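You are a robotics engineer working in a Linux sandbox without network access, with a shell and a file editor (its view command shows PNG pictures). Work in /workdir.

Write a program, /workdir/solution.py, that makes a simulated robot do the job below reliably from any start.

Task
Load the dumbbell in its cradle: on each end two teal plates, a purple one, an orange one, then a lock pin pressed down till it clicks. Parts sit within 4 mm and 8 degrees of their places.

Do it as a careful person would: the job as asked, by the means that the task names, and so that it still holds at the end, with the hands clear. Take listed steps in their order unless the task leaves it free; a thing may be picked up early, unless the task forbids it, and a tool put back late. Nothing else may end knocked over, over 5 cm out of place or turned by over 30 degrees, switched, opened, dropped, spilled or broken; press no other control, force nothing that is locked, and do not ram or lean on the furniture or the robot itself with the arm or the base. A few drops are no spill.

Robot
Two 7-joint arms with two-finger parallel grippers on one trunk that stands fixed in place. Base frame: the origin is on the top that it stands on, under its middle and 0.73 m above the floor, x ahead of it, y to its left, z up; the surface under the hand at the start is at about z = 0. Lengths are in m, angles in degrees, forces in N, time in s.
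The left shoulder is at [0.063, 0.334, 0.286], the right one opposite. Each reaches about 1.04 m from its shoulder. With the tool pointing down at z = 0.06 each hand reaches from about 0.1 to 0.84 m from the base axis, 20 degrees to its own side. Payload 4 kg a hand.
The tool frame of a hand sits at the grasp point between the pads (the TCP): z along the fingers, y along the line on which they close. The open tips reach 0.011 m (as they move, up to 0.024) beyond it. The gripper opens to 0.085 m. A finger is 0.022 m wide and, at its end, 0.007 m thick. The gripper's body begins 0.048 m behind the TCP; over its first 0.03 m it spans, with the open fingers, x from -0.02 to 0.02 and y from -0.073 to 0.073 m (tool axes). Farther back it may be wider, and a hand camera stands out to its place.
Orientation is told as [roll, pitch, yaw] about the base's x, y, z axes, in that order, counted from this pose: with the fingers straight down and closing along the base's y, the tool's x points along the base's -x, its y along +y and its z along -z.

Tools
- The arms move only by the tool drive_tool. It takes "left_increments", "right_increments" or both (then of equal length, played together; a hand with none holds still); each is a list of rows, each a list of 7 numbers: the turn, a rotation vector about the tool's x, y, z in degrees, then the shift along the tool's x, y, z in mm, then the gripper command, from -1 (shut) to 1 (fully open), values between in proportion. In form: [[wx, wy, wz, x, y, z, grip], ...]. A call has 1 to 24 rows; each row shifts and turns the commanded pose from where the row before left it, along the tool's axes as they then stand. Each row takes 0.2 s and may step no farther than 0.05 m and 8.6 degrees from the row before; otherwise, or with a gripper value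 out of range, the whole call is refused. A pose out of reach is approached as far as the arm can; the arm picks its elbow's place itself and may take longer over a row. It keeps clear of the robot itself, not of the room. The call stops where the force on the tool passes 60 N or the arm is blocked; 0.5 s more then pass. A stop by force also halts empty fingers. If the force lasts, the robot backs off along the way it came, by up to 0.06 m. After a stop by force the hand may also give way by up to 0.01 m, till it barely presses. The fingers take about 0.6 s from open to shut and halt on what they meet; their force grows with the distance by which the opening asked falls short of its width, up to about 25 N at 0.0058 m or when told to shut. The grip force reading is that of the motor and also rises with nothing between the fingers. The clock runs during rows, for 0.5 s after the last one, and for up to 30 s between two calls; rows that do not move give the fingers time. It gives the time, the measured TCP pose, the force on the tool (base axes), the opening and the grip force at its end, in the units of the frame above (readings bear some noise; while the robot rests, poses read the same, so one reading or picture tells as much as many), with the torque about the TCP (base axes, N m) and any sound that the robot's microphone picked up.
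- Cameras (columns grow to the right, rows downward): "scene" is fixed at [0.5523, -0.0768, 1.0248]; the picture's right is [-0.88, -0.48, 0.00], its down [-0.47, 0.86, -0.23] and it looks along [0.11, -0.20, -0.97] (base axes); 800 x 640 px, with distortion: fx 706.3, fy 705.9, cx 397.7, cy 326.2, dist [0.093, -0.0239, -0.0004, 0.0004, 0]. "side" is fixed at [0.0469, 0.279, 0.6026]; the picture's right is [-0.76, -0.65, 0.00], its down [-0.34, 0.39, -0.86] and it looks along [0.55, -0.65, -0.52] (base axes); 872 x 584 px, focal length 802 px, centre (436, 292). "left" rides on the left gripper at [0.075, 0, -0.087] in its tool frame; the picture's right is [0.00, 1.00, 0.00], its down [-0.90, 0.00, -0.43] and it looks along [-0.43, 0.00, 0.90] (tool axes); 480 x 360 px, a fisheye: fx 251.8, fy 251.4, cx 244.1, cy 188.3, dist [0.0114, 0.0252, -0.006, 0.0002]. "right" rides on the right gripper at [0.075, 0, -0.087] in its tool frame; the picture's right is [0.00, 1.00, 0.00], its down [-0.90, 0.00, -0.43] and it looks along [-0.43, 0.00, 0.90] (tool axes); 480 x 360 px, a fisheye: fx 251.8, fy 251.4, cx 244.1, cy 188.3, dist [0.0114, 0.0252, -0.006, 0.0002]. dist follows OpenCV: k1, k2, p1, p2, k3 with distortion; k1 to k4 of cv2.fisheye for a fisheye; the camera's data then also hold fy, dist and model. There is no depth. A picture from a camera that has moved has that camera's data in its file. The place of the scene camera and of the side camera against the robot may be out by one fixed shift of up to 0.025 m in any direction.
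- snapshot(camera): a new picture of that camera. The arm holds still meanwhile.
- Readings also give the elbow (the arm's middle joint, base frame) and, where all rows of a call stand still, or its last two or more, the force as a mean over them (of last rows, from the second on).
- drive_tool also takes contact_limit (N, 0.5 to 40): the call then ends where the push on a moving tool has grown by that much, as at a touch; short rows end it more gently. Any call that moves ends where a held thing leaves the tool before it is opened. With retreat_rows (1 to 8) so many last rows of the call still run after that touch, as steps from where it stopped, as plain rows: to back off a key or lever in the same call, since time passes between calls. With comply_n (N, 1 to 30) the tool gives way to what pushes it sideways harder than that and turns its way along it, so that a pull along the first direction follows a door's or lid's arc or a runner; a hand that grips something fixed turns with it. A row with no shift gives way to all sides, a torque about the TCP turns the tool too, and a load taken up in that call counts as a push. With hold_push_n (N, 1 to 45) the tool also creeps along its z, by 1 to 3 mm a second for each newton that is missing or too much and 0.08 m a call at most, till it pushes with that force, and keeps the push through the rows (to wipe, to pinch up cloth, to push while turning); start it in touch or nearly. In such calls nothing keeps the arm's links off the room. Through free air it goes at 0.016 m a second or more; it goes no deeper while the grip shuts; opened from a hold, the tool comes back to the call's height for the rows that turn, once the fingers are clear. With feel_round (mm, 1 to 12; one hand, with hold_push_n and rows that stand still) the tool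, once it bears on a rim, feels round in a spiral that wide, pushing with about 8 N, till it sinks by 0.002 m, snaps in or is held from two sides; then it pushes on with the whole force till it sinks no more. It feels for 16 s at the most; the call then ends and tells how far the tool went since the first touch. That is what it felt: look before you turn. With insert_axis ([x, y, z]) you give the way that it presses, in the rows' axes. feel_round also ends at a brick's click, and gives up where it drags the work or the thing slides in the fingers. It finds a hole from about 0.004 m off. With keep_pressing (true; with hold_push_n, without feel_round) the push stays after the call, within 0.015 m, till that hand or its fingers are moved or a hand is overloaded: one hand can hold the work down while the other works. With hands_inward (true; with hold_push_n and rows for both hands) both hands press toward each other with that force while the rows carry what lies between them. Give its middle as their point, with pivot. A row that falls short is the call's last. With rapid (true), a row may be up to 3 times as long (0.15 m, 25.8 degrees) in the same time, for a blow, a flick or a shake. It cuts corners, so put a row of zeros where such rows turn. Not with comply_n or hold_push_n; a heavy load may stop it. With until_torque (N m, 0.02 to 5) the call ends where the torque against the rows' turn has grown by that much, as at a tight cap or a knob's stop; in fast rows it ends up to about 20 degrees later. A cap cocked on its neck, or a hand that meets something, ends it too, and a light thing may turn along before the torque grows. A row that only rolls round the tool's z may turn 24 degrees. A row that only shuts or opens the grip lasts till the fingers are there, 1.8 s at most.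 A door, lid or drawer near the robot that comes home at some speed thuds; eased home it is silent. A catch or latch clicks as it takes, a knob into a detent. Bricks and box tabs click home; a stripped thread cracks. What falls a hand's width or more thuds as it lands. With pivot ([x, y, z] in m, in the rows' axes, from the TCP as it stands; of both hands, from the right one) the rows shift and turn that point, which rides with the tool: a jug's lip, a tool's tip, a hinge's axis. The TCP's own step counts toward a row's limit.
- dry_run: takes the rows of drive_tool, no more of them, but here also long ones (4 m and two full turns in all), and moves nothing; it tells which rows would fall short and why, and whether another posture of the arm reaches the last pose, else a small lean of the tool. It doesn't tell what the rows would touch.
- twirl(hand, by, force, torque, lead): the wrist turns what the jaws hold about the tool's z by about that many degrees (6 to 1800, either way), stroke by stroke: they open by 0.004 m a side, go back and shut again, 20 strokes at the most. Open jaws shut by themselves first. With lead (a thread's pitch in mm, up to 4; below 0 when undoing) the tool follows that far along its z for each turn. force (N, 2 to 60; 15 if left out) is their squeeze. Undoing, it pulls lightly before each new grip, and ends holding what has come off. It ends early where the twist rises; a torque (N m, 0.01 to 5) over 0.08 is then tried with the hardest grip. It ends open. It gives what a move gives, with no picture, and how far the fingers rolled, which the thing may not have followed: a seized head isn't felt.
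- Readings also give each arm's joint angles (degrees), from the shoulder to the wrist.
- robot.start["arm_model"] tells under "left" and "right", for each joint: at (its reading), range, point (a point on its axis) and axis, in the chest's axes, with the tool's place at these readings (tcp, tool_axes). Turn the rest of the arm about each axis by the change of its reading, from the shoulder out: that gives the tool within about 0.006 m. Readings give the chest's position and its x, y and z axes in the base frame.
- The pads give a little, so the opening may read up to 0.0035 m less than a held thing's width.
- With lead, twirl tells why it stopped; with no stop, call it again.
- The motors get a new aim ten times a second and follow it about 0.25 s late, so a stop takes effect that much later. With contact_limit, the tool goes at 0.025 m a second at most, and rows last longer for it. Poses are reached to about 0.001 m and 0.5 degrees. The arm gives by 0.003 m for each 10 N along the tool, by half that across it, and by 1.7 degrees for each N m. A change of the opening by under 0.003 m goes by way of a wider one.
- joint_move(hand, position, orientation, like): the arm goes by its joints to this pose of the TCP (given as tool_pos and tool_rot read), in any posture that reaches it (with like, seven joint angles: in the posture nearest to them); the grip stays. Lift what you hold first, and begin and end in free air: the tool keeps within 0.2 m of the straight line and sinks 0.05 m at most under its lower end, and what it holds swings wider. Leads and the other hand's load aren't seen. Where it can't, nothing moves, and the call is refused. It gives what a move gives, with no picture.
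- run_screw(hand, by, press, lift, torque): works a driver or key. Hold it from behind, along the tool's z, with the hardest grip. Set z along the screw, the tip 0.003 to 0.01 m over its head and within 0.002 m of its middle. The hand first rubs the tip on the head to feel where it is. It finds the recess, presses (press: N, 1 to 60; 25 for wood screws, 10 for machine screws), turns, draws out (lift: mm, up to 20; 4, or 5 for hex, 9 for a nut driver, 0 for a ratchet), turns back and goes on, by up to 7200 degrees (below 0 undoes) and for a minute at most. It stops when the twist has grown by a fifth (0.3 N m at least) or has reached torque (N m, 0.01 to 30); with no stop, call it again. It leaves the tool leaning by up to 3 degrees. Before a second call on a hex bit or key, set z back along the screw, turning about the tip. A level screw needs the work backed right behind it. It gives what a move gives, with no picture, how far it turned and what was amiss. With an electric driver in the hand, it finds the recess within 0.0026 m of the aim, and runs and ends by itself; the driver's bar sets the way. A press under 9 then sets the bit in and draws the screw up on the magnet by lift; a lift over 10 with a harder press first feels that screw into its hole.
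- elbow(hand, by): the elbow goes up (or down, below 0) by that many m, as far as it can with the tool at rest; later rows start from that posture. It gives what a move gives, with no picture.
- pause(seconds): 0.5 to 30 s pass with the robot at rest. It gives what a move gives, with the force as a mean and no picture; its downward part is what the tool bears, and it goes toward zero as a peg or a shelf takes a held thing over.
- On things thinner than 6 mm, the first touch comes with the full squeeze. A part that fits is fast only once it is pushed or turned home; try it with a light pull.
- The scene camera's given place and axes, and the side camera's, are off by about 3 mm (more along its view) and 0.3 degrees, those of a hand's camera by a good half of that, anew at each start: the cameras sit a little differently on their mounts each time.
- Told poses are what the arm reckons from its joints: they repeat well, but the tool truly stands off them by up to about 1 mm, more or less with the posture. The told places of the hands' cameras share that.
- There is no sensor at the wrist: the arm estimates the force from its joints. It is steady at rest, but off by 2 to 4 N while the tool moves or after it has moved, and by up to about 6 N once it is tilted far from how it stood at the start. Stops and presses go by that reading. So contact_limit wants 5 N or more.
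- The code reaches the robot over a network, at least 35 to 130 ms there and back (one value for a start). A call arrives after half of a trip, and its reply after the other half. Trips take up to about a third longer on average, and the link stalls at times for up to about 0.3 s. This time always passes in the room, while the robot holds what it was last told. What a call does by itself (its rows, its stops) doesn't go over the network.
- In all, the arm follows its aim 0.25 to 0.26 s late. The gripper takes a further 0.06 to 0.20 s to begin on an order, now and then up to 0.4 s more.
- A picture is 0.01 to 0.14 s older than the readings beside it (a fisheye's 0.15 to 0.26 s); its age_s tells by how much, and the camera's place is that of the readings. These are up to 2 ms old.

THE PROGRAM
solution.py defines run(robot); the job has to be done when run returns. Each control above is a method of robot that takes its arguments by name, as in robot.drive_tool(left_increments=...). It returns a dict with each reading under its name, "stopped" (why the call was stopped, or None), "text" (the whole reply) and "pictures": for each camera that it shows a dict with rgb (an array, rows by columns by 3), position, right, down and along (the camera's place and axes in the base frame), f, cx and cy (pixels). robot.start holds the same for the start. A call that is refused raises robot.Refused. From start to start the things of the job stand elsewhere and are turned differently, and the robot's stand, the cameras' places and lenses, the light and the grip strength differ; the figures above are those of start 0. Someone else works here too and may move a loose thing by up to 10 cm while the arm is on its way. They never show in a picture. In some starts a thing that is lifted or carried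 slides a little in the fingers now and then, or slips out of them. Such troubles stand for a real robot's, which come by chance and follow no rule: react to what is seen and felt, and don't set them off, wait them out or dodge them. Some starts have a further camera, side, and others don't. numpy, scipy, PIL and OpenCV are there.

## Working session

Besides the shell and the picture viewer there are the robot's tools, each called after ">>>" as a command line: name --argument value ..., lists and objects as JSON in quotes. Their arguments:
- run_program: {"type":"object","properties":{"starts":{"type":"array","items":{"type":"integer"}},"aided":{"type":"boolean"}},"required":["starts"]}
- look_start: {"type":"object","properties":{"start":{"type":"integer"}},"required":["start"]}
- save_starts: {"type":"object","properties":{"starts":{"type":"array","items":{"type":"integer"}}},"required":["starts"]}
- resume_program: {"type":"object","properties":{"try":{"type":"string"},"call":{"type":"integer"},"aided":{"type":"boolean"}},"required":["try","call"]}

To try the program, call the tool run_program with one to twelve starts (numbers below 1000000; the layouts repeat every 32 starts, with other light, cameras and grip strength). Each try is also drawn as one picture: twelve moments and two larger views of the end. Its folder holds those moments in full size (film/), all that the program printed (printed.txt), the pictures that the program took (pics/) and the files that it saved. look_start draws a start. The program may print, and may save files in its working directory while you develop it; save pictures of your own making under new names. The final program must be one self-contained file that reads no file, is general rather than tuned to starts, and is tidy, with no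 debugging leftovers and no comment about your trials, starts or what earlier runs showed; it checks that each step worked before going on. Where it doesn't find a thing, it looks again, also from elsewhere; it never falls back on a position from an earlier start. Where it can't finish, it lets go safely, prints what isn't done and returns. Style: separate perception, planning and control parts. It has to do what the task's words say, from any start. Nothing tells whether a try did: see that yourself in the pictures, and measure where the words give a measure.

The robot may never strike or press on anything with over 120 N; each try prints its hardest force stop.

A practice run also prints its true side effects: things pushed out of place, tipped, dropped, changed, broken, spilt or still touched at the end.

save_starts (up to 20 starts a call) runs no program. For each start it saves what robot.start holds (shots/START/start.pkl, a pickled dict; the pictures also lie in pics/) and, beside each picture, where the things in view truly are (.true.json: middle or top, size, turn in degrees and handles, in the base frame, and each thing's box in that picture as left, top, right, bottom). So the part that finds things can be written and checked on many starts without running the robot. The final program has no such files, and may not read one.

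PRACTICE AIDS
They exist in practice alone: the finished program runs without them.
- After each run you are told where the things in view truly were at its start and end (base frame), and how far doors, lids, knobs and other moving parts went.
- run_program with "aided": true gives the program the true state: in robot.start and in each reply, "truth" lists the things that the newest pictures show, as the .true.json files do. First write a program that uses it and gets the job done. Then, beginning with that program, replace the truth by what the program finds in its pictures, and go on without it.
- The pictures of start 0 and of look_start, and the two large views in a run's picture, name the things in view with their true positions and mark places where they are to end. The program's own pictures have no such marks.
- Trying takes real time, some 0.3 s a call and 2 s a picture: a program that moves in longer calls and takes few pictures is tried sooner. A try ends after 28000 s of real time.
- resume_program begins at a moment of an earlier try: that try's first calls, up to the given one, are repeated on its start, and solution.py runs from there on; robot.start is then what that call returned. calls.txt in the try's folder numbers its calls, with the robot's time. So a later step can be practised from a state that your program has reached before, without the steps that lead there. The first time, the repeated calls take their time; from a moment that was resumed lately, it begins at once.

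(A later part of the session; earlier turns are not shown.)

```bash
cd /workdir && cat src/30_pictures.py src/40_search.py
```

```text
# ======================================================================================
# Perception, part 1: pictures, colours and fitting shapes to their outlines
# ======================================================================================

# Material: hue angle in the chroma plane, its tolerance (degrees) and the typical chroma.
HUES = {"teal": (180, 30, 0.16), "purple": (-67, 28, 0.16), "red": (2, 13, 0.25),
        "orange": (28, 11, 0.24), "wood": (46, 16, 0.11)}
MIXTURES = {"plate": ("teal", "purple", "orange"), "rack": ("wood", "plate")}


class Camera:
    """The correction to a camera's told place, shared by all its pictures."""

    def __init__(self):
        self.correction = np.eye(4)


class View:
    """One picture, the lens it was taken with and the things known to stand in its way."""

    def __init__(self, picture, camera, blockers=()):
        self.camera, self.blockers = camera, list(blockers)
        axes = np.column_stack([picture["right"], picture["down"], picture["along"]])
        self.told = pose(picture["position"], Rotation.from_matrix(axes).as_matrix())
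        self.focal = np.array([picture["f"], picture.get("fy", picture["f"])])
        self.centre = np.array([picture["cx"], picture["cy"]])
        self.fisheye = picture.get("model") == "fisheye"
        self.distortion = np.asarray(picture.get("dist", np.zeros(5)), float)
        self.rgb = self._balanced(np.asarray(picture["rgb"], np.float32))
        self._maps = {}

    @staticmethod
    def _balanced(rgb):
        """The picture scaled so that the bench top is a neutral 1."""
        pixels = rgb[::3, ::3].reshape(-1, 3)
        value = pixels.max(1)
        pale = (value - pixels.min(1) < 0.25 * value) & (value > np.percentile(value, 55)) & (value < 250)
        return rgb / (np.median(pixels[pale], axis=0) if pale.sum() > 100 else np.float32(190))

    @property
    def frame(self):
        return self.told @ self.camera.correction

    @property
    def eye(self):
        return self.frame[:3, 3]

    def _lens(self, local):
        x, y, z = np.moveaxis(local, -1, 0)
        k = self.distortion
        if self.fisheye:
            radius = np.hypot(x, y) + 1e-12
            angle = np.minimum(np.arctan2(radius, z), 1.6)
            gain = angle * np.polyval([*k[3::-1], 1], angle ** 2) / radius
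            a, b = x * gain, y * gain
        else:
            z = np.maximum(z, 0.5 * np.hypot(x, y) + 1e-6)
            a, b = x / z, y / z
            r2 = a * a + b * b
            gain = np.polyval([k[4], k[1], k[0], 1], r2)
            a, b = (a * gain + 2 * k[2] * a * b + k[3] * (r2 + 2 * a * a),
                    b * gain + 2 * k[3] * a * b + k[2] * (r2 + 2 * b * b))
        return np.stack([a, b], -1) * self.focal + self.centre

    def project(self, points):
        return self._lens(apply(inverse(self.frame), points))

    def rays(self, pixels):
        """Unit directions, in the base frame, of what these pixels show."""
        pixels = np.asarray(pixels, float)
        flat = (pixels - self.centre) / self.focal
        for _ in range(8):
            radius = np.linalg.norm(flat, axis=-1, keepdims=True) + 1e-12
            if self.fisheye:
                local = np.concatenate([flat * np.sin(radius) / radius, np.cos(radius)], -1)
            else:
                local = np.concatenate([flat, np.ones_like(radius)], -1)
            flat = flat + (pixels - self._lens(local)) / self.focal
        return unit(local) @ self.frame[:3, :3].T

    def on_level(self, pixels, height):
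        rays = self.rays(pixels)
        return self.eye + rays * (height - self.eye[2]) / np.minimum(rays[..., 2:], -1e-3)

    def covers(self, pixels, margin=4):
        size = np.array(self.rgb.shape[1::-1])
        inside = ((pixels > margin) & (pixels < size - 1 - margin)).all(-1)
        if self.fisheye:
            inside &= np.linalg.norm(pixels - self.centre, axis=-1) < 1.05 * self.focal[0]
        return inside

    def sees(self, points, things):
        """Whether each point lies in the picture with none of the things in front of it."""
        depth = np.linalg.norm(points - self.eye, axis=1)
        rays = unit(points - self.eye)
        seen = self.covers(self.project(points))
        for thing in things:
            seen &= thing.cast(self.eye, rays)[0] > depth - 1.5 * MM
        return seen

    def map(self, material):
        """How much each pixel looks like the material, from 0 to 1."""
        if material in MIXTURES:
            return np.max([self.map(part) for part in MIXTURES[material]], axis=0)
        if material not in self._maps:
            red, green, blue = np.moveaxis(cv2.GaussianBlur(self.rgb, (0, 0), 0.6), -1, 0)
            total = red + green + blue + 0.05
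            a, b = (red - green) / total, (green - blue) / total
            chroma = np.hypot(a, b)
            if material in HUES:
                hue, tolerance, typical = HUES[material]
                off = wrapped(np.degrees(np.arctan2(b, a)) - hue) / tolerance
                floor = 0.45 if material == "orange" else 0.2
                score = np.clip((chroma / typical - floor) / (0.9 - floor), 0, 1) * np.exp(-off ** 4)
            elif material == "light":
                score = np.log(total)
            elif material == "edge":
                slope = np.hypot(*np.gradient(cv2.GaussianBlur(total / 3, (0, 0), 0.8)))
                score = cv2.GaussianBlur(np.clip((slope - 0.008) / 0.04, 0, 1), (0, 0), 1.0)
            else:
                neutral = np.clip((0.09 - chroma) / 0.04, 0, 1)
                level = (0.6 - total / 3) / 0.3 if material == "black" else (total / 3 - 0.4) / 0.3
                score = np.clip(level, 0, 1) * neutral
            self._maps[material] = score.astype(np.float32)
        return self._maps[material]

    @staticmethod
    def sample(image, pixels):
        """The image, interpolated at a 2-D or 1-D array of pixels."""
        grid = pixels.astype(np.float32).reshape(len(pixels), -1, 2)
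        values = cv2.remap(image, grid, None, cv2.INTER_LINEAR, borderMode=cv2.BORDER_REPLICATE)
        return values.reshape(pixels.shape[:-1] + image.shape[2:])


class Outline:
    """The stretches of a thing's outline that a view should show, and where it does show them."""

    STEP = 0.5

    def __init__(self, thing, view, others, reach):
        self.thing, self.view = thing, view
        self._predict(others)
        self.trust = np.where(self.materials == "steel", 0.4, 1.0)
        self.found = np.zeros(len(self.local), bool)
        self.targets = self.pixels.copy()
        for material in set(self.materials):
            self._search(np.flatnonzero(self.materials == material), material, reach)

    def _predict(self, others):
        thing, view = self.thing, self.view
        eye = apply(inverse(thing.frame), view.eye)
        pixel = np.linalg.norm(eye) / view.focal[0]
        local, outward, materials, on_spot = [], [], [], []
        for part in (*thing.shape.solids, *thing.shape.spots):
            if part.material:
                points, directions = part.outline(eye, 3 * pixel)
                local.append(points)
                outward.append(directions)
                materials += [part.material] * len(points)
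                on_spot += [isinstance(part, Spot)] * len(points)
        local, outward = np.vstack(local), np.vstack(outward) @ thing.frame[:3, :3].T
        materials, on_spot = np.array(materials, str), np.array(on_spot, bool)
        points = apply(thing.frame, local)
        others = [other for other in (*others, *view.blockers) if other is not thing]
        things = [thing, *others]
        beside = points + 2.5 * pixel * outward
        keep = view.sees(points + 0.3 * pixel * outward, [thing])
        keep &= view.sees(beside, others) & view.sees(points - 1.5 * pixel * outward, others)
        casts = [other.cast(view.eye, unit(beside - view.eye)) for other in things]
        depths, behind = np.array([c[0] for c in casts]), np.array([c[1] for c in casts])
        nearest = behind[depths.argmin(0), np.arange(len(points))]
        keep &= on_spot | np.isinf(depths.min(0)) | ((nearest != materials) & (nearest != ""))
        self.local, self.materials = local[keep], materials[keep]
        points, outward = points[keep], outward[keep]
        self.pixels = view.project(points)
        along = view.project(points + 1e-4 * np.cross(outward, unit(points - view.eye))) - self.pixels
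        normals = unit(np.column_stack([along[:, 1], -along[:, 0]]))
        side = ((view.project(points + 1e-4 * outward) - self.pixels) * normals).sum(1)
        self.normals = normals * np.sign(side)[:, None]

    def _search(self, chosen, material, reach):
        """Looks along each normal for the step from the material to what lies behind it."""
        offsets = np.arange(-reach - 3, reach + 3.01, self.STEP)
        lines = self.pixels[chosen, None] + offsets[:, None] * self.normals[chosen, None]
        colour = View.sample(self.view.rgb, lines)
        kernel = np.array([1, 1, 1, 1, 0, -1, -1, -1, -1]) / 4
        contrast = ndimage.correlate1d(colour, kernel, axis=1, mode="nearest")
        if material == "steel":
            score = np.minimum(np.abs(contrast).mean(-1) / 0.25, 1.5)
        elif material == "hole":
            score = np.minimum(-contrast.mean(-1) / 0.3, 1.5)
        else:
            likeness = View.sample(self.view.map(material), lines)
            score = ndimage.correlate1d(likeness, kernel, axis=1, mode="nearest")
            score = score * (0.75 + np.minimum(np.abs(contrast).mean(-1), 0.25))
        rated = np.where(np.abs(offsets) <= reach, score * np.exp(-0.4 * (offsets / reach) ** 2), -1)
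        rows, best = np.arange(len(chosen)), rated.argmax(1)
        peak = (score[rows, best] >= score[rows, best - 1]) & (score[rows, best] >= score[rows, best + 1])
        self.found[chosen] = (score[rows, best] > 0.25) & (peak | (np.abs(offsets[best]) < reach - 1))
        window = best[:, None] + np.arange(-3, 4)
        slope = colour[rows[:, None], window - 1] - colour[rows[:, None], window + 1]
        weight = np.maximum((slope * contrast[rows, best][:, None]).sum(-1), 0) ** 2 + 1e-12
        offset = (weight * offsets[window]).sum(1) / weight.sum(1)
        self.targets[chosen] += offset[:, None] * self.normals[chosen]

    def errors(self, frame=None):
        """How far outside the predicted outline (pixels) each edge was found."""
        points = apply(self.thing.frame if frame is None else frame, self.local)
        return ((self.targets - self.view.project(points)) * self.normals).sum(1)

    def gradients(self):
        """How the outline moves (pixels) with a twist of the thing, and with one of the camera."""
        points = apply(self.thing.frame, self.local)
        pixels = self.view.project(points)
        pull = np.column_stack([((self.view.project(points + 1e-5 * axis) - pixels) * self.normals).sum(1)
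                                for axis in np.eye(3)]) / 1e-5
        own, seen = pull @ self.thing.frame[:3, :3], pull @ self.view.frame[:3, :3]
        in_camera = apply(inverse(self.view.frame), points)
        return (np.hstack([own, np.cross(self.local, own)]),
                -np.hstack([seen, np.cross(in_camera, seen)]))


def leeway(shift, angle, axes=np.eye(3)):
    """How far a pose may be off along and about the axes (mm, degrees), as a stiffness matrix."""
    deviations = np.maximum(np.r_[np.ones(3) * shift * MM, np.ones(3) * np.radians(angle)], 1e-7)
    both = np.kron(np.eye(2), axes)
    return both @ np.diag(deviations ** -2) @ both.T


def fit(things, views, leeways, others=(), reaches=(8, 5, 3, 2), camera_leeway=None):
    """Moves the things (and, if asked, the views' camera) till their outlines match the views."""
    camera = views[0].camera
    anchors, camera_anchor = [thing.frame.copy() for thing in things], camera.correction.copy()
    own_axes = [np.kron(np.eye(2), anchor[:3, :3]) for anchor in anchors]
    stiffness = linalg.block_diag(*(axes.T @ allowed @ axes for axes, allowed in zip(own_axes, leeways)),
                                  leeway(0, 0) if camera_leeway is None else camera_leeway)
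    for reach in reaches:
        outlines = [(index, Outline(thing, view, (*things, *others), reach))
                    for index, thing in enumerate(things) for view in views]
        outlines = [(index, outline) for index, outline in outlines if outline.found.any()]
        for scale in (reach, reach / 2.5, max(reach / 5, 0.5)):
            drift = np.concatenate([*(pose_twist(inverse(a) @ t.frame) for a, t in zip(anchors, things)),
                                    pose_twist(inverse(camera_anchor) @ camera.correction)])
            normal, right = stiffness.copy(), -stiffness @ drift
            for index, outline in outlines:
                errors = outline.errors()
                weights = outline.found * outline.trust / (1 + (errors / scale) ** 2) ** 2
                jacobian = np.hstack(outline.gradients())
                slots = np.r_[6 * index:6 * index + 6, len(right) - 6:len(right)]
                normal[np.ix_(slots, slots)] += jacobian.T @ (jacobian * weights[:, None])
                right[slots] += jacobian.T @ (weights * errors)
            step = np.linalg.solve(normal, right).reshape(-1, 6)
            for thing, twist in zip(things, step):
                thing.frame = thing.frame @ twist_pose(twist)
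            if camera_leeway is not None:
                camera.correction = camera.correction @ twist_pose(step[-1])


def agreement(thing, views, others=()):
    """The share of the thing's outline that the views show in its place, and that outline's length."""
    outlines = [Outline(thing, view, others, 3) for view in views]
    length = sum(outline.trust.sum() for outline in outlines)
    shown = sum(outline.trust[outline.found & (np.abs(outline.errors()) < 1.3)].sum() for outline in outlines)
    return shown / max(length, 1), length
# ======================================================================================
# Perception, part 2: searching the views for a thing that may be anywhere on the bench
# ======================================================================================

def ring(radius, count, x=0.0):
    angles = np.arange(count) * 2 * np.pi / count
    return np.column_stack([np.full(count, x), radius * np.cos(angles), radius * np.sin(angles)])


def lattice(xs, ys, zs):
    return np.array(list(itertools.product(xs, ys, zs)), float) * MM


def border(half_x, half_y, z):
    return np.vstack([lattice(np.linspace(-half_x, half_x, 9), (-half_y, half_y), [z]),
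                      lattice((-half_x, half_x), np.array([-0.5, 0.5]) * half_y, [z]).repeat(2, 0)])


def plate_pattern(colour):
    radius = PLATE_RADIUS[colour]
    return [(colour, np.vstack([ring(radius - 3 * MM, 16), ring(0.6 * radius, 6)]), 1.0),
            (colour, ring(radius + 6 * MM, 12), -0.4)]


SLEEVE_XS = (-116, -98, -80, -62, 62, 80, 98, 116)

# For each kind: points of its own frame, the material that they show, and whether it speaks
# for the thing (weight above 0) or against it. The first entry is the thing's main colour.
PATTERNS = {
    **{colour: plate_pattern(colour) for colour in PLATE_RADIUS},
    "pin": [("red", np.vstack([ring(6.5 * MM, 5, 6 * MM), ring(6.5 * MM, 5, -6 * MM)]), 0.8),
            ("red", ring(16 * MM, 8), -0.4), ("edge", lattice((20, 25, 30), [0], [0]), 0.2)],
    "bar": [("black", lattice((-26, -13, 0, 13, 26), (-8, 0, 8), [0]), 0.55),
            ("steel", lattice((-41, 41), (-8, 0, 8), [0]), 0.3), ("black", lattice(SLEEVE_XS, (-4, 4), [0]), -0.7),
            ("edge", lattice(SLEEVE_XS, (-9.5, 9.5), [0]), 0.5), ("edge", lattice(SLEEVE_XS, (-19, 19), [0]), -0.2)],
    "cradle": [("black", np.vstack([border(93, 48, 12), lattice((-105, 105), (-7, 7), [4])]), 0.8),
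               ("black", border(107, 62, 6), -0.7), ("edge", border(99, 54, 10), 0.4)],
    "rack": [("rack", border(104, 25, 10), 1.0), ("wood", border(117, 38, 8), -0.7),
             ("wood", lattice((82, 98), (-8, 8), [38]), 0.3), ("plate", lattice(RACK_SLOTS, [0], [55]), 0.3)],
    "rest": [("wood", border(50, 25, 12), 1.0), ("wood", border(64, 40, 8), -0.7)],
}


def attitudes(pitches, yaw_span, yaw_step):
    """Axes whose x points up or down by the pitches, at all yaws."""
    return np.array([turn(Z, yaw) @ turn(Y, pitch) for pitch in pitches
                     for yaw in np.arange(0, yaw_span, yaw_step if abs(pitch) < 90 else yaw_span)])


STANDING = np.array([1.0, 1.0, 0.0, 0.0, 0.0, 1.0])
LOOSE = np.ones(6)

# For each kind: the heights (mm) and attitudes to try, and which of its six freedoms it has.
POSTURES = {
    **{colour: (np.arange(5, 70, 10), attitudes((0, -35, 35, 90), 180, 20), LOOSE) for colour in PLATE_RADIUS},
    "pin": (np.array([9, 20, 33, 46, 62, 78]), attitudes((0, -90, 90), 360, 20), LOOSE),
    "bar": (np.array([20, 32, 45, 60]), attitudes([0], 180, 6), LOOSE * [1, 1, 1, 0, 0.5, 0.5]),
    "cradle": (np.array([0]), attitudes([0], 180, 10), STANDING),
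    "rack": (np.array([0]), attitudes([0], 360, 10), STANDING),
    "rest": (np.array([0]), attitudes([0], 180, 10), STANDING),
}


class Search:
    """Rates poses by the colours that the views show at the points of a kind's pattern."""

    SHRINK = 2

    def __init__(self, views, low, high):
        self.views, self.low, self.high = views, low, high
        self.random = np.random.default_rng(0)
        self.rays, self.depths, self.known = [], [], []
        for view in views:
            rows, columns = np.mgrid[:view.rgb.shape[0]:self.SHRINK, :view.rgb.shape[1]:self.SHRINK]
            pixels = np.stack([columns, rows], -1)
            self.rays.append(view.rays(pixels.reshape(-1, 2)))
            self.depths.append(np.where(view.covers(pixels), np.float32(9), np.float32(0)))
            for blocker in view.blockers:
                self._cover(len(self.rays) - 1, blocker)

    def _cover(self, index, thing):
        eye, rays, depth = self.views[index].eye, self.rays[index], self.depths[index].reshape(-1)
        towards = apply(thing.frame, (thing.shape.low + thing.shape.high) / 2) - eye
        radius = np.linalg.norm(thing.shape.high - thing.shape.low) / 2
        near = towards @ towards - (rays @ towards) ** 2 < radius ** 2
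        depth[near] = np.minimum(depth[near], thing.cast(eye, rays[near])[0])

    def add(self, thing):
        """From now on, what lies in or behind this thing counts as unseen."""
        self.known.append(thing)
        for index in range(len(self.views)):
            self._cover(index, thing)

    def evidence(self, material, points, cell=None):
        """For each row of points: their mean likeness to the material, and the share of them in sight."""
        shape, points = points.shape[:-1], points.reshape(-1, 3)
        source = slice(None)
        if cell:
            cells = np.rint(points / cell).astype(np.int64)
            _, first, source = np.unique(cells @ [1 << 24, 1 << 12, 1], return_index=True, return_inverse=True)
            points = cells[first] * cell
        total, count = 0, 0
        for view, depth in zip(self.views, self.depths):
            pixels = view.project(points)
            column, row = np.rint(pixels / self.SHRINK).astype(int).T
            nearest = depth[row.clip(0, depth.shape[0] - 1), column.clip(0, depth.shape[1] - 1)]
            seen = (np.linalg.norm(points - view.eye, axis=-1) < nearest + 2 * MM) & view.covers(pixels)
            total = total + ndimage.map_coordinates(view.map(material), pixels.T[::-1], order=1) * seen
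            count = count + seen
        total, count = (values[source].reshape(shape).sum(-1) for values in (total, count))
        return total / np.maximum(count, 1), count / (shape[-1] * len(self.views))

    def rate(self, kind, frames, cell=None):
        score, sight = 0, None
        for material, points, weight in PATTERNS[kind]:
            placed = points @ frames[:, :3, :3].transpose(0, 2, 1) + frames[:, None, :3, 3]
            likeness, share = self.evidence(material, placed, cell)
            score, sight = score + weight * likeness, share if sight is None else sight
        return score * np.minimum(sight / 0.25, 1)

    def _seeds(self, kind, most):
        """Places at which the views agree on the kind's main colour."""
        xs, ys = (np.arange(low, high, 6 * MM) for low, high in zip(self.low, self.high))
        places = np.stack(np.meshgrid(xs, ys, POSTURES[kind][0] * MM), -1).reshape(-1, 3)
        for thing in self.known:
            if thing.kind == "rack" and POSTURES[kind][2] is STANDING:
                places = places[(np.abs(apply(inverse(thing.frame), places)) > thing.shape.high + 20 * MM).any(1)]
        around = np.vstack([np.eye(3), -np.eye(3)]) * (16 if kind in PLATE_RADIUS else 4) * MM
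        likeness, _ = self.evidence(PATTERNS[kind][0][0], np.maximum(places, [-9, -9, 9 * MM])[:, None] + around,
                                    3 * MM)
        best = np.argsort(-likeness - 0.2 * self.random.random(len(places)) * (likeness > 0.3))[:most]
        return places[best[likeness[best] > 0.3]]

    def climb(self, kind, frames, shift=6 * MM, angle=np.radians(10)):
        """Each frame moved to a better rated one nearby, and their ratings."""
        count, tries = len(frames), 40
        for scale in (1, 1, 0.6, 0.6, 0.35, 0.2):
            twists = self.random.normal(size=(count, tries, 6)) * scale * POSTURES[kind][2]
            twists *= self.random.random((count, tries, 6)) < 0.6
            twists[:, 0] = 0
            steps = np.tile(np.eye(4), (count, tries, 1, 1))
            steps[..., :3, :3] = Rotation.from_rotvec(twists[..., 3:].reshape(-1, 3) * angle).as_matrix(
                ).reshape(count, tries, 3, 3)
            steps[..., :3, 3] = twists[..., :3] * shift
            trials = frames[:, None] @ steps
            scores = self.rate(kind, trials.reshape(-1, 4, 4)).reshape(count, tries)
            frames = trials[np.arange(count), scores.argmax(1)]
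        return frames, scores.max(1)

    def candidates(self, kind, count):
        """The best rated poses that differ from each other, best first, with their ratings."""
        axes = POSTURES[kind][1]
        seeds = self._seeds(kind, 60000 // len(axes))
        if not len(seeds):
            return []
        frames = np.tile(np.eye(4), (len(seeds), len(axes), 1, 1))
        frames[..., :3, :3], frames[..., :3, 3] = axes, seeds[:, None]
        frames = frames.reshape(-1, 4, 4)
        frames, _ = self._distinct(frames, self.rate(kind, frames, 3 * MM), 3 * count)
        return list(zip(*self._distinct(*self.climb(kind, frames), count)))

    @staticmethod
    def _distinct(frames, scores, count):
        chosen, left = [], np.ones(len(frames), bool)
        while len(chosen) < count and left.any():
            best = np.flatnonzero(left)[scores[left].argmax()]
            chosen.append(best)
            left &= np.linalg.norm(frames[:, :3, 3] - frames[best, :3, 3], axis=1) > 16 * MM
        return frames[chosen], scores[chosen]
```

```bash
cd /workdir && cat src/45_scene.py src/47_dumbbell.py src/50_reach.py src/52_grasps.py
```

```text
# ======================================================================================
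# Perception, part 3: what is where on the bench
# ======================================================================================

# The things of the job in the order in which they are looked for: how many there are, and
# the least rating and the least agreement with the outline at which one counts as found.
KIT = {"cradle": (1, 0.6, 0.3), "rack": (2, 0.75, 0.3), "teal": (4, 0.4, 0.5), "purple": (2, 0.35, 0.5),
       "orange": (2, 0.3, 0.45), "bar": (1, 0.6, 0.33), "rest": (1, 0.4, 0.58), "pin": (2, 0.45, 0.5)}
LEAST_OUTLINE = 12


def darkness(views, others, centres, normals, step):
    """Summed over the views: how much darker each centre is than the surface a step to either side."""
    total = np.zeros(len(centres))
    for view in views:
        facing = np.clip(((unit(view.eye - centres) * normals).sum(1) - 0.3) / 0.4, 0, 1)
        seen = view.sees(centres, [*others, *view.blockers])
        left, middle, right = (View.sample(view.map("light"), view.project(centres + side * step))
                               for side in (-1, 0, 1))
        total += seen * facing * (np.clip(np.minimum(left, right) - middle, -0.05, 0.6) - 0.04)
    return total


def roll_ratings(bar, views, others):
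    """Rolls of the bar about its axis, and how well its pin holes and lettering speak for each."""
    rolls = np.arange(-180, 180, 3.0)
    frames = np.array([turned(bar.frame, bar.axis, roll) for roll in rolls])
    ups, sideways = frames[:, :3, 2], frames[:, :3, 1]
    holes = letters = 0
    for end in (-1, 1):
        holes += darkness(views, others, bar.position + end * PIN_HOLE * bar.axis + SLEEVE_RADIUS * ups,
                          ups, 6 * MM * bar.axis)
        for along in np.linspace(36.5, 45.5, 7) * MM:
            centres = bar.position + end * along * bar.axis + 14 * MM * ups
            letters += darkness(views, others, centres, ups, 5 * MM * sideways) / 7
    holes = ndimage.gaussian_filter1d(holes + np.roll(holes, len(rolls) // 2), 2, mode="wrap")
    return rolls, holes, ndimage.gaussian_filter1d(letters, 2, mode="wrap")


def read_roll(bar, views, others):
    """Rolls the bar's frame to what its marks show. Returns whether they showed it clearly."""
    rolls, holes, letters = roll_ratings(bar, views, others)
    best = holes.argmax()
    opposite = (best + len(rolls) // 2) % len(rolls)
    bottom, top = sorted((best, opposite), key=lambda index: letters[index])
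    bar.frame = turned(bar.frame, bar.axis, rolls[top])
    return holes[best] > 0.8 and (letters[top] > 0.3 or letters[bottom] < -0.45)


def read_direction(rack, views):
    """Turns the rack's frame round if the hole in its block shows at the other end."""
    ends = apply(rack.frame, RACK_HOLE * [[1, 1, 1], [-1, 1, 1]])
    dark = darkness(views, [], ends, np.array([Z, Z]), 7 * MM * rack.frame[:3, 1])
    if dark[1] > dark[0] + 0.8:
        rack.frame = turned(rack.frame, Z, 180)


def pocket(rack, slot, colour):
    """The frame of a plate that stands in this slot of the rack."""
    return rack.frame @ pose([slot * MM, 0, RACK_FLOOR + PLATE_RADIUS[colour]])


def is_upright(pin):
    return angle_between(pin.axis, -Z) < 30


def mated(first, second):
    """Whether one of the two passes through the other, or lies in its notches."""
    pair = {"plate" if thing.kind in PLATE_RADIUS else thing.kind: thing for thing in (first, second)}
    if pair.keys() == {"rack", "pin"}:
        return (angle_between(pair["pin"].axis, -Z) < 20
                and np.hypot(*(apply(pair["rack"].frame, RACK_HOLE) - pair["pin"].position)[:2]) < 7 * MM)
    return "bar" in pair and len(pair) == 2 and "rack" not in pair


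def usual_leeway(thing, shift, angle):
    """The freedom of a thing whose height is known already."""
    if thing.kind in ("cradle", "rack", "rest"):
        return leeway([shift, shift, 0], [0, 0, angle])
    if thing.kind == "bar":
        return leeway([shift, shift, 0.3], [0, 0.3, angle], axes_along(thing.axis))
    return leeway([shift, shift, 0.3], [1, 1, angle])


class Scene:
    """The things found so far."""

    def __init__(self):
        self.things = []

    def of(self, *kinds):
        return [thing for thing in self.things if thing.kind in kinds]

    def one(self, kind):
        return self.of(kind)[0]

    def without(self, *things):
        return [thing for thing in self.things if thing not in things]

    def missing(self):
        return [kind for kind, (count, _, _) in KIT.items() if len(self.of(kind)) < count]

    def confirm(self, thing, views, allowed=None, reaches=(8, 5, 3, 2)):
        """Refits the thing. True if the views show it about there, None if it is out of their sight."""
        before = thing.frame
        fit([thing], views, [usual_leeway(thing, 3, 4) if allowed is None else allowed], self.things, reaches)
        share, length = agreement(thing, views, self.things)
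        if length >= LEAST_OUTLINE and share >= KIT[thing.kind][2]:
            return True
        thing.frame = before
        return None if agreement(thing, views, self.things)[1] < LEAST_OUTLINE else False

    def _overlaps(self, thing, depth=3.5 * MM):
        """Whether the thing would stand in the bench or in another thing."""
        points = thing.skin
        for other in self.without(thing):
            distances = other.distances(points, MM)
            deep = (distances < -depth).any()
            wide = thing.kind != "pin" and (distances < -MM).sum() > len(points) / 12
            if (deep or wide) and not mated(thing, other):
                return True
            if other.kind == thing.kind and np.linalg.norm(other.position - thing.position) < 8 * MM:
                return True
        return points[:, 2].min() < -depth

    def _likely_places(self, kind):
        """Frames in which a thing of this kind would be at home."""
        if kind == "pin":
            return [pose(apply(rack.frame, RACK_HOLE) + PIN_HEAD / 2 * Z, axes_along(-Z)) for rack in self.of("rack")]
        if kind in PLATE_RADIUS:
            return [pocket(rack, slot, kind) for rack in self.of("rack") for slot in RACK_SLOTS]
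        if kind == "bar":
            return [shifted(cradle.frame, SEAT_HEIGHT * Z) for cradle in self.of("cradle")]
        return []

    def _fitted(self, kind, frame, views, at_home):
        """The thing fitted from this frame on, and how well it agrees with the views."""
        thing = make(kind, frame)
        if at_home or POSTURES[kind][2] is STANDING:
            allowed = usual_leeway(thing, 4, 4)
        else:
            allowed = leeway(5, [0, 4, 4], frame[:3, :3]) if kind == "bar" else leeway(5, 12)
        fit([thing], views, [allowed], self.things)
        if kind == "rack":
            read_direction(thing, views)
        share, length = agreement(thing, views, self.things)
        possible = length >= LEAST_OUTLINE and not self._overlaps(thing)
        return thing, share * possible, (share - 0.5) * length if possible else -np.inf

    def _pin_variants(self, frame, search):
        """The same head with its shaft pointing in the likeliest directions."""
        frames = np.array([pose(frame[:3, 3], axes) for axes in attitudes((0, 30, -90, 90), 360, 15)])
        chosen = []
        for variant in frames[np.argsort(-search.rate("pin", frames))]:
            if (len(chosen) < 6 and all(angle_between(variant[:3, 0], other[:3, 0]) > 35 for other in chosen)
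                    and not self._overlaps(make("pin", variant), 7 * MM)):
                chosen.append(variant)
        return chosen or [frame]

    def _find(self, kind, views, search):
        count, least_rating, least_share = KIT[kind]
        for at_home in (True, False):
            wanted = count - len(self.of(kind))
            if not wanted:
                return
            if at_home:
                offers = [(frame, search.rate(kind, frame[None])[0]) for frame in self._likely_places(kind)]
            else:
                offers = [(frame, rating) for frame, rating in search.candidates(kind, 12)
                          if kind == "pin" or not self._overlaps(make(kind, frame), 7 * MM)][:wanted + 3]
            found = []
            for frame, rating in offers:
                if rating >= least_rating:
                    frames = self._pin_variants(frame, search) if kind == "pin" and not at_home else [frame]
                    thing, share, _ = max((self._fitted(kind, variant, views, at_home) for variant in frames),
                                          key=lambda result: result[2])
                    found.append((share + rating / 2, share, thing))
            for _, share, thing in sorted(found, key=lambda entry: -entry[0]):
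                if len(self.of(kind)) < count and share >= least_share and not self._overlaps(thing):
                    self.things.append(thing)
                    search.add(thing)

    def calibrate(self, views):
        """Corrects the camera's place by the things whose heights are known."""
        known = self.of("cradle", "rack") + [plate for plate in self.of(*PLATE_RADIUS) if self.rack_of(plate)]
        fit(known, views, [usual_leeway(thing, 3, 2) for thing in known], self.things, (5, 3, 2), leeway(2, 0.2))

    def rack_of(self, thing):
        """The rack in whose pocket or block the thing stands, if any."""
        for rack in self.of("rack"):
            homes = ([apply(rack.frame, RACK_HOLE) + PIN_HEAD / 2 * Z] if thing.kind == "pin" else
                     [pocket(rack, slot, thing.kind)[:3, 3] for slot in RACK_SLOTS])
            if np.linalg.norm(homes - thing.position, axis=1).min() < 8 * MM:
                return rack
        return None

    def riders(self, rack):
        """The plates and pins that the rack carries."""
        return [thing for thing in self.of("pin", *PLATE_RADIUS)
                if (np.abs(apply(inverse(rack.frame), thing.position)) < rack.shape.high)[:2].all()]

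    def update(self, views, low, high):
        """Drops the things that the views contradict, and looks for the missing ones in an area."""
        first = not self.things
        for thing in list(self.things):
            if thing.kind != "cradle" and self.confirm(thing, views) is False:
                self.things.remove(thing)
        if not self.missing():
            return
        search = Search(views, low, high)
        for thing in self.things:
            search.add(thing)
        for kind in KIT:
            self._find(kind, views, search)
            if first and self.things and kind in ("cradle", "teal", "orange"):
                self.calibrate(views)
ENDS = {-1: "near", 1: "far"}


class Dumbbell:
    """How far the dumbbell is put together, read from the scene."""

    def __init__(self, scene):
        self.scene, self.cradle, self.bar = scene, scene.one("cradle"), scene.one("bar")
        self.offset = apply(inverse(self.cradle.frame), self.bar.position) - SEAT_HEIGHT * Z
        self.roll = angle_between(self.bar.frame[:3, 2], Z)
        self.in_cradle = (np.abs(self.offset) < 12 * MM).all() and abs(self.bar.axis @ self.cradle.axis) > 0.99
        self.seated = self.in_cradle and self.roll < 8 and (np.abs(self.offset) < 3.5 * MM).all()

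    def _local(self, thing):
        return apply(inverse(self.bar.frame), thing.position)

    def plates(self, end):
        """The plates on this end, from the collar outwards."""
        places = {plate: self._local(plate) * [end, 1, 1] for plate in self.scene.of(*PLATE_RADIUS)}
        return sorted((plate for plate, (x, y, z) in places.items() if 0 < x < BAR_END and np.hypot(y, z) < 8 * MM),
                      key=lambda plate: places[plate][0])

    def in_order(self, end):
        colours = tuple(plate.kind for plate in self.plates(end))
        return colours == LOADING_ORDER[:len(colours)]

    def looseness(self, end):
        """How far the outermost plate stands off its place."""
        plates = self.plates(end)
        return end * self._local(plates[-1])[0] - plate_place(len(plates) - 1) if plates else 0.0

    def is_tight(self, end):
        return self.looseness(end) < 2 * MM

    def _pin_offset(self, pin, end):
        return self._local(pin) - pin_mouth(end) - PIN_HEAD / 2 * Z

    def pin(self, end):
        """The pin that stands in this end's hole, if any."""
        return next((pin for pin in self.scene.of("pin") if is_upright(pin)
                     and (np.abs(self._pin_offset(pin, end)) < [5 * MM, 5 * MM, PIN_SHAFT]).all()), None)

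    def pin_rise(self, end):
        return self._pin_offset(self.pin(end), end)[2]

    def is_locked(self, end):
        return self.pin(end) is not None and self.pin_rise(end) < 2 * MM
# ======================================================================================
# Planning, part 1: what the arm can reach
# ======================================================================================

DOWN = np.diag([-1.0, 1.0, -1.0])
FULL_OPENING = 0.085
CAMERA_PLACE = np.array([0.075, 0.0, -0.087])
CAMERA_SIGHT = unit([-0.43, 0.0, 0.90])


def downward(yaw, lean=(0, 0, 0)):
    """Tool axes: fingers down at this yaw, then leant by a rotation vector (degrees)."""
    return Rotation.from_rotvec(lean, degrees=True).as_matrix() @ turn(Z, yaw) @ DOWN


def lean_of(tool):
    return angle_between(-Z, tool[..., :3, 2])


def viewpoint(target, axes, distance):
    """The tool pose from which the hand's camera has the target in the middle of its picture."""
    return pose(target - axes @ (CAMERA_PLACE + distance * CAMERA_SIGHT), axes)


class Reach:
    """The arm as a shoulder, an elbow that is up and a wrist."""

    def __init__(self, start, hand):
        model = start["arm_model"][hand]
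        chest = pose(start["chest position"], np.array(start["chest axes"]).T)
        joints = apply(chest, model["point"])
        self.shoulder = np.r_[joints[0, :2], joints[1, 2]]
        self.upper = np.linalg.norm(joints[3] - joints[1])
        self.fore = np.linalg.norm(joints[5] - joints[3])
        self.hand = np.linalg.norm(apply(chest, model["tcp"]) - joints[5])
        self.limits = np.abs(model["range"]).max(1)
        self.longest = self.upper + self.fore - 9 * MM

    def span(self, tool):
        """From the shoulder to the wrist."""
        return tool[..., :3, 3] - self.hand * tool[..., :3, 2] - self.shoulder

    def effort(self, tools):
        """How awkward each pose is: about 0 with the fingers down at middle range, infinite out of reach."""
        span = self.span(tools)
        length, outward = np.linalg.norm(span, axis=-1, keepdims=True), unit(span)
        cosine = np.clip((self.upper ** 2 + length ** 2 - self.fore ** 2) / (2 * self.upper * length), -1, 1)
        upper = self.upper * (cosine * outward + np.sqrt(1 - cosine ** 2) * unit(Z - outward[..., 2:] * outward))
        fore, fingers, length = span - upper, tools[..., :3, 2], length[..., 0]
        roll = np.maximum(*(angle_between(np.cross(a, b), tools[..., :3, 1]) for a, b in ((fingers, fore), (span, Z))))
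        allowed = ((length < self.longest) & (angle_between(upper, fore) < self.limits[3] - 8)
                   & (angle_between(fore, fingers) < self.limits[5] - 4) & (roll < self.limits[6] - 30))
        effort = ((lean_of(tools) / 25) ** 2 + (np.maximum(length - self.longest + 0.04, 0) / 0.02) ** 2
                  + np.maximum(0.35 - length, 0) / 0.03 + (roll / 130) ** 8 - 0.2 * tools[..., 1, 0])
        return np.where(allowed, effort, np.inf)

    def allows(self, tools):
        return np.isfinite(self.effort(np.asarray(tools))).all()

    def within(self, tool):
        """The pose, leant as little as it takes to bring it into reach."""
        span = self.span(tool)
        way = np.sign(np.linalg.norm(span) - 0.7 * self.longest)
        leant = (turned(tool, np.cross(span, Z), way * lean) for lean in range(40))
        return next(filter(self.allows, leant), tool)

    def backed(self, tool, distance):
        """The pose drawn back along the fingers."""
        return self.within(shifted(tool, -distance * tool[:3, 2]))

    def _lean_and_yaw(self, tool):
        """The inverse of `downward`, with the yaw counted within the last joint's range."""
        lean = unit(np.cross(-Z, tool[:3, 2])) * lean_of(tool)
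        level = Rotation.from_rotvec(-lean, degrees=True).as_matrix() @ tool[:3, :3] @ DOWN
        middle = bearing(self.span(tool)) + 180
        return lean, middle + wrapped(bearing(level[:, 0]) - middle)

    def path(self, waypoints, step, swing=8.0):
        """Poses along straight lines, close enough to be rows; the wrist never rolls past its end."""
        poses = []
        for start, end in zip(waypoints, waypoints[1:]):
            (lean0, yaw0), (lean1, yaw1) = self._lean_and_yaw(start), self._lean_and_yaw(end)
            if abs(wrapped(yaw1 - yaw0)) < 20:
                yaw1 = yaw0 + wrapped(yaw1 - yaw0)
            shift = end[:3, 3] - start[:3, 3]
            angle = abs(yaw1 - yaw0) + np.linalg.norm(lean1 - lean0)
            count = int(np.ceil(max(np.linalg.norm(shift) / step, angle / swing, 1e-9)))
            poses += [pose(start[:3, 3] + share * shift,
                           downward(yaw0 + share * (yaw1 - yaw0), lean0 + share * (lean1 - lean0)))
                      for share in np.arange(1, count + 1) / count]
        return poses
# ======================================================================================
# Planning, part 2: how things are gripped and where they go
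# ======================================================================================

# stance: the tool in the thing's frame as it lies; hold: the same once the pads have closed.
Grasp = namedtuple("Grasp", "stance hold width opening cost")

FINGER_HALF_WIDTH = 11 * MM
RELEASE_PLAY = 7 * MM


def pinches(thing, centre, closing, approach, width, seats, cost=0.0, settled=None):
    """Grasps whose pads close along one direction while the fingers point along another.

    A seat is: how far (mm) the pads' middle stands beside the centre, how far their tips reach
    past it, and a cost. `settled` is the frame into which the closing pads tip the thing.
    """
    settled = thing.frame if settled is None else settled
    for (side, depth, seat_cost), flip in itertools.product(seats, (1, -1)):
        axes = axes_from(approach, flip * closing)
        tool = pose(centre + axes @ [flip * side * MM, 0, depth * MM - finger_reach(width)], axes)
        stance, hold = inverse(thing.frame) @ tool, inverse(settled) @ tool
        swing = 2 * np.linalg.norm(stance[:3, 3] - hold[:3, 3])
        for play, play_cost in ((15 * MM, 0), (9 * MM, 1)):
            yield Grasp(stance, hold, width, min(width + play + swing, FULL_OPENING), cost + seat_cost + play_cost)


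def plate_grasps(plate):
    """By the faces, clear of the bore. A plate can be tipped a little in its pocket to reach it."""
    foot = plate.position - PLATE_RADIUS[plate.kind] * Z
    for tip in (0, -5, 5):
        settled = turned(plate.frame, np.cross(Z, plate.axis), tip, foot)
        axis = settled[:3, 0]
        for spin in range(-50, 51, 10):
            yield from pinches(plate, settled[:3, 3], axis, turn(axis, spin) @ -axes_along(axis)[:, 2],
                               PLATE_THICKNESS[plate.kind], [(0, -14.5, 0)], abs(tip) / 2, settled)


def bar_grasps(bar):
    """By the handle, from any side of it, or else by one of the square blocks."""
    seats = [(side, depth, cost + abs(side) / 9) for side in (0, -9, 9, -18, 18)
             for depth, cost in ((16, 0), (11, 0.5), (7.5, 1.5), (5, 3))]
    for spin in range(-65, 66, 5):
        _, across, up = (turn(bar.axis, spin) @ axes_along(bar.axis)).T
        yield from pinches(bar, bar.position, across, -up, 2 * HANDLE_RADIUS, seats)
    for end, quarter in itertools.product(ENDS, range(4)):
        _, across, up = (turn(bar.axis, 90 * quarter) @ bar.frame[:3, :3]).T
        if up[2] > 0.8:
            yield from pinches(bar, bar.position + end * 35 * MM * bar.axis, across, -up, BAR_BLOCK, [(0, 9, 6)])


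def pin_grasps(pin):
    """An upright pin by its head; a lying one lengthwise, or by its head with the corners of the pads."""
    if is_upright(pin):
        seats = [(side, depth, cost) for side in (-4.5, 4.5) for depth, cost in ((11, 0), (5.5, 0.5))]
        for yaw, lean in itertools.product(range(0, 180, 15), (0, -15, 15)):
            closing = turn(pin.axis, yaw) @ pin.frame[:3, 1]
            yield from pinches(pin, pin.position, closing, turn(closing, lean) @ pin.axis, 2 * PIN_RADIUS, seats)
        return
    down = -axes_along(pin.axis)[:, 2]
    for middle, width, depth, cost in ((PIN_SHAFT / 2, PIN_HEAD + PIN_SHAFT, 6, 2), (0, PIN_HEAD, -4, 5)):
        yield from pinches(pin, pin.position + middle * pin.axis, pin.axis, down, width,
                           [(side, depth, cost + abs(side) / 5) for side in (0, -5, 5, -8, 8)])
    for roll, lean in itertools.product((0, -15, 15, -30, 30), (-15, 0, 15, 30, 40, 50)):
        _, closing, up = (turn(pin.axis, roll) @ axes_along(pin.axis)).T
        sine, cosine = np.sin(np.radians(lean)), np.cos(np.radians(lean))
        corner = np.sign(lean) * FINGER_HALF_WIDTH / MM
        seats = [(corner - dip * sine + along * cosine, dip * cosine + along * sine, (6 - dip) + abs(along) / 3)
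                 for dip in (6, 3.5) for along in (0, -4, 4)]
        yield from pinches(pin, pin.position, closing, sine * pin.axis - cosine * up, 2 * PIN_RADIUS,
                           [(-side, depth, cost) for side, depth, cost in seats], abs(roll) / 15)


def rack_grasps(rack):
    """By the block at its end."""
    for lean in (0, -15, 15, -30, 30):
        yield from pinches(rack, apply(rack.frame, RACK_HOLE) - 12 * MM * Z, rack.frame[:3, 1],
                           turn(rack.frame[:3, 1], lean) @ -Z, RACK_BLOCK, [(0, 9, 0), (0, 3, 1)])


def grasps_for(thing):
    return {"bar": bar_grasps, "pin": pin_grasps, "rack": rack_grasps}.get(thing.kind, plate_grasps)(thing)


class Berth:
    """Where a thing goes: the seats that will do, and the way in, in the frame of a host.

    lead: how far before its seat the thing is lined up; slack: how far short of its seat it may be
    let go; force: the push at which the way in counts as blocked.
    """

    def __init__(self, host, seats, inward, lead, slack, force):
        self.host, self.seats, self.inward = host, np.array(seats), np.asarray(inward, float)
        self.lead, self.slack, self.force = lead, slack, force

    def frame(self, seat, short=0.0):
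        return self.host.frame @ shifted(seat, -short * self.inward)


def spun(position, directions, step):
    """Frames at a position with x along each direction, at all spins about it."""
    return [pose(position, turn(direction, spin) @ axes_along(direction))
            for direction in directions for spin in range(0, 360, step)]


def cradle_berth(cradle, rolls=(0,)):
    """The cradle's notches. A bar that is rolled sits higher in them."""
    rise = 6 * MM if any(rolls) else 0
    seats = [pose((SEAT_HEIGHT + rise) * Z, turn(Z, yaw) @ turn(X, roll)) for yaw in (0, 180) for roll in rolls]
    return Berth(cradle, seats, -Z, 28 * MM, 3 * MM + rise, 8)


def sleeve_berth(bar, end, index):
    middle, thickness = plate_place(index), PLATE_THICKNESS[LOADING_ORDER[index]]
    room = BAR_END - middle
    return Berth(bar, spun(end * middle * X, (X, -X), 10), -end * X,
                 room + thickness / 2 + 9 * MM, room - thickness / 2 - 3 * MM, 15)


def hole_berth(host, mouth, slack):
    return Berth(host, spun(mouth + PIN_HEAD / 2 * Z, [-Z], 15), -Z, PIN_SHAFT + 8 * MM, slack, 8)


def bench_berth(seats):
    return Berth(BENCH, seats, -Z, 25 * MM, 4 * MM, 8)
```

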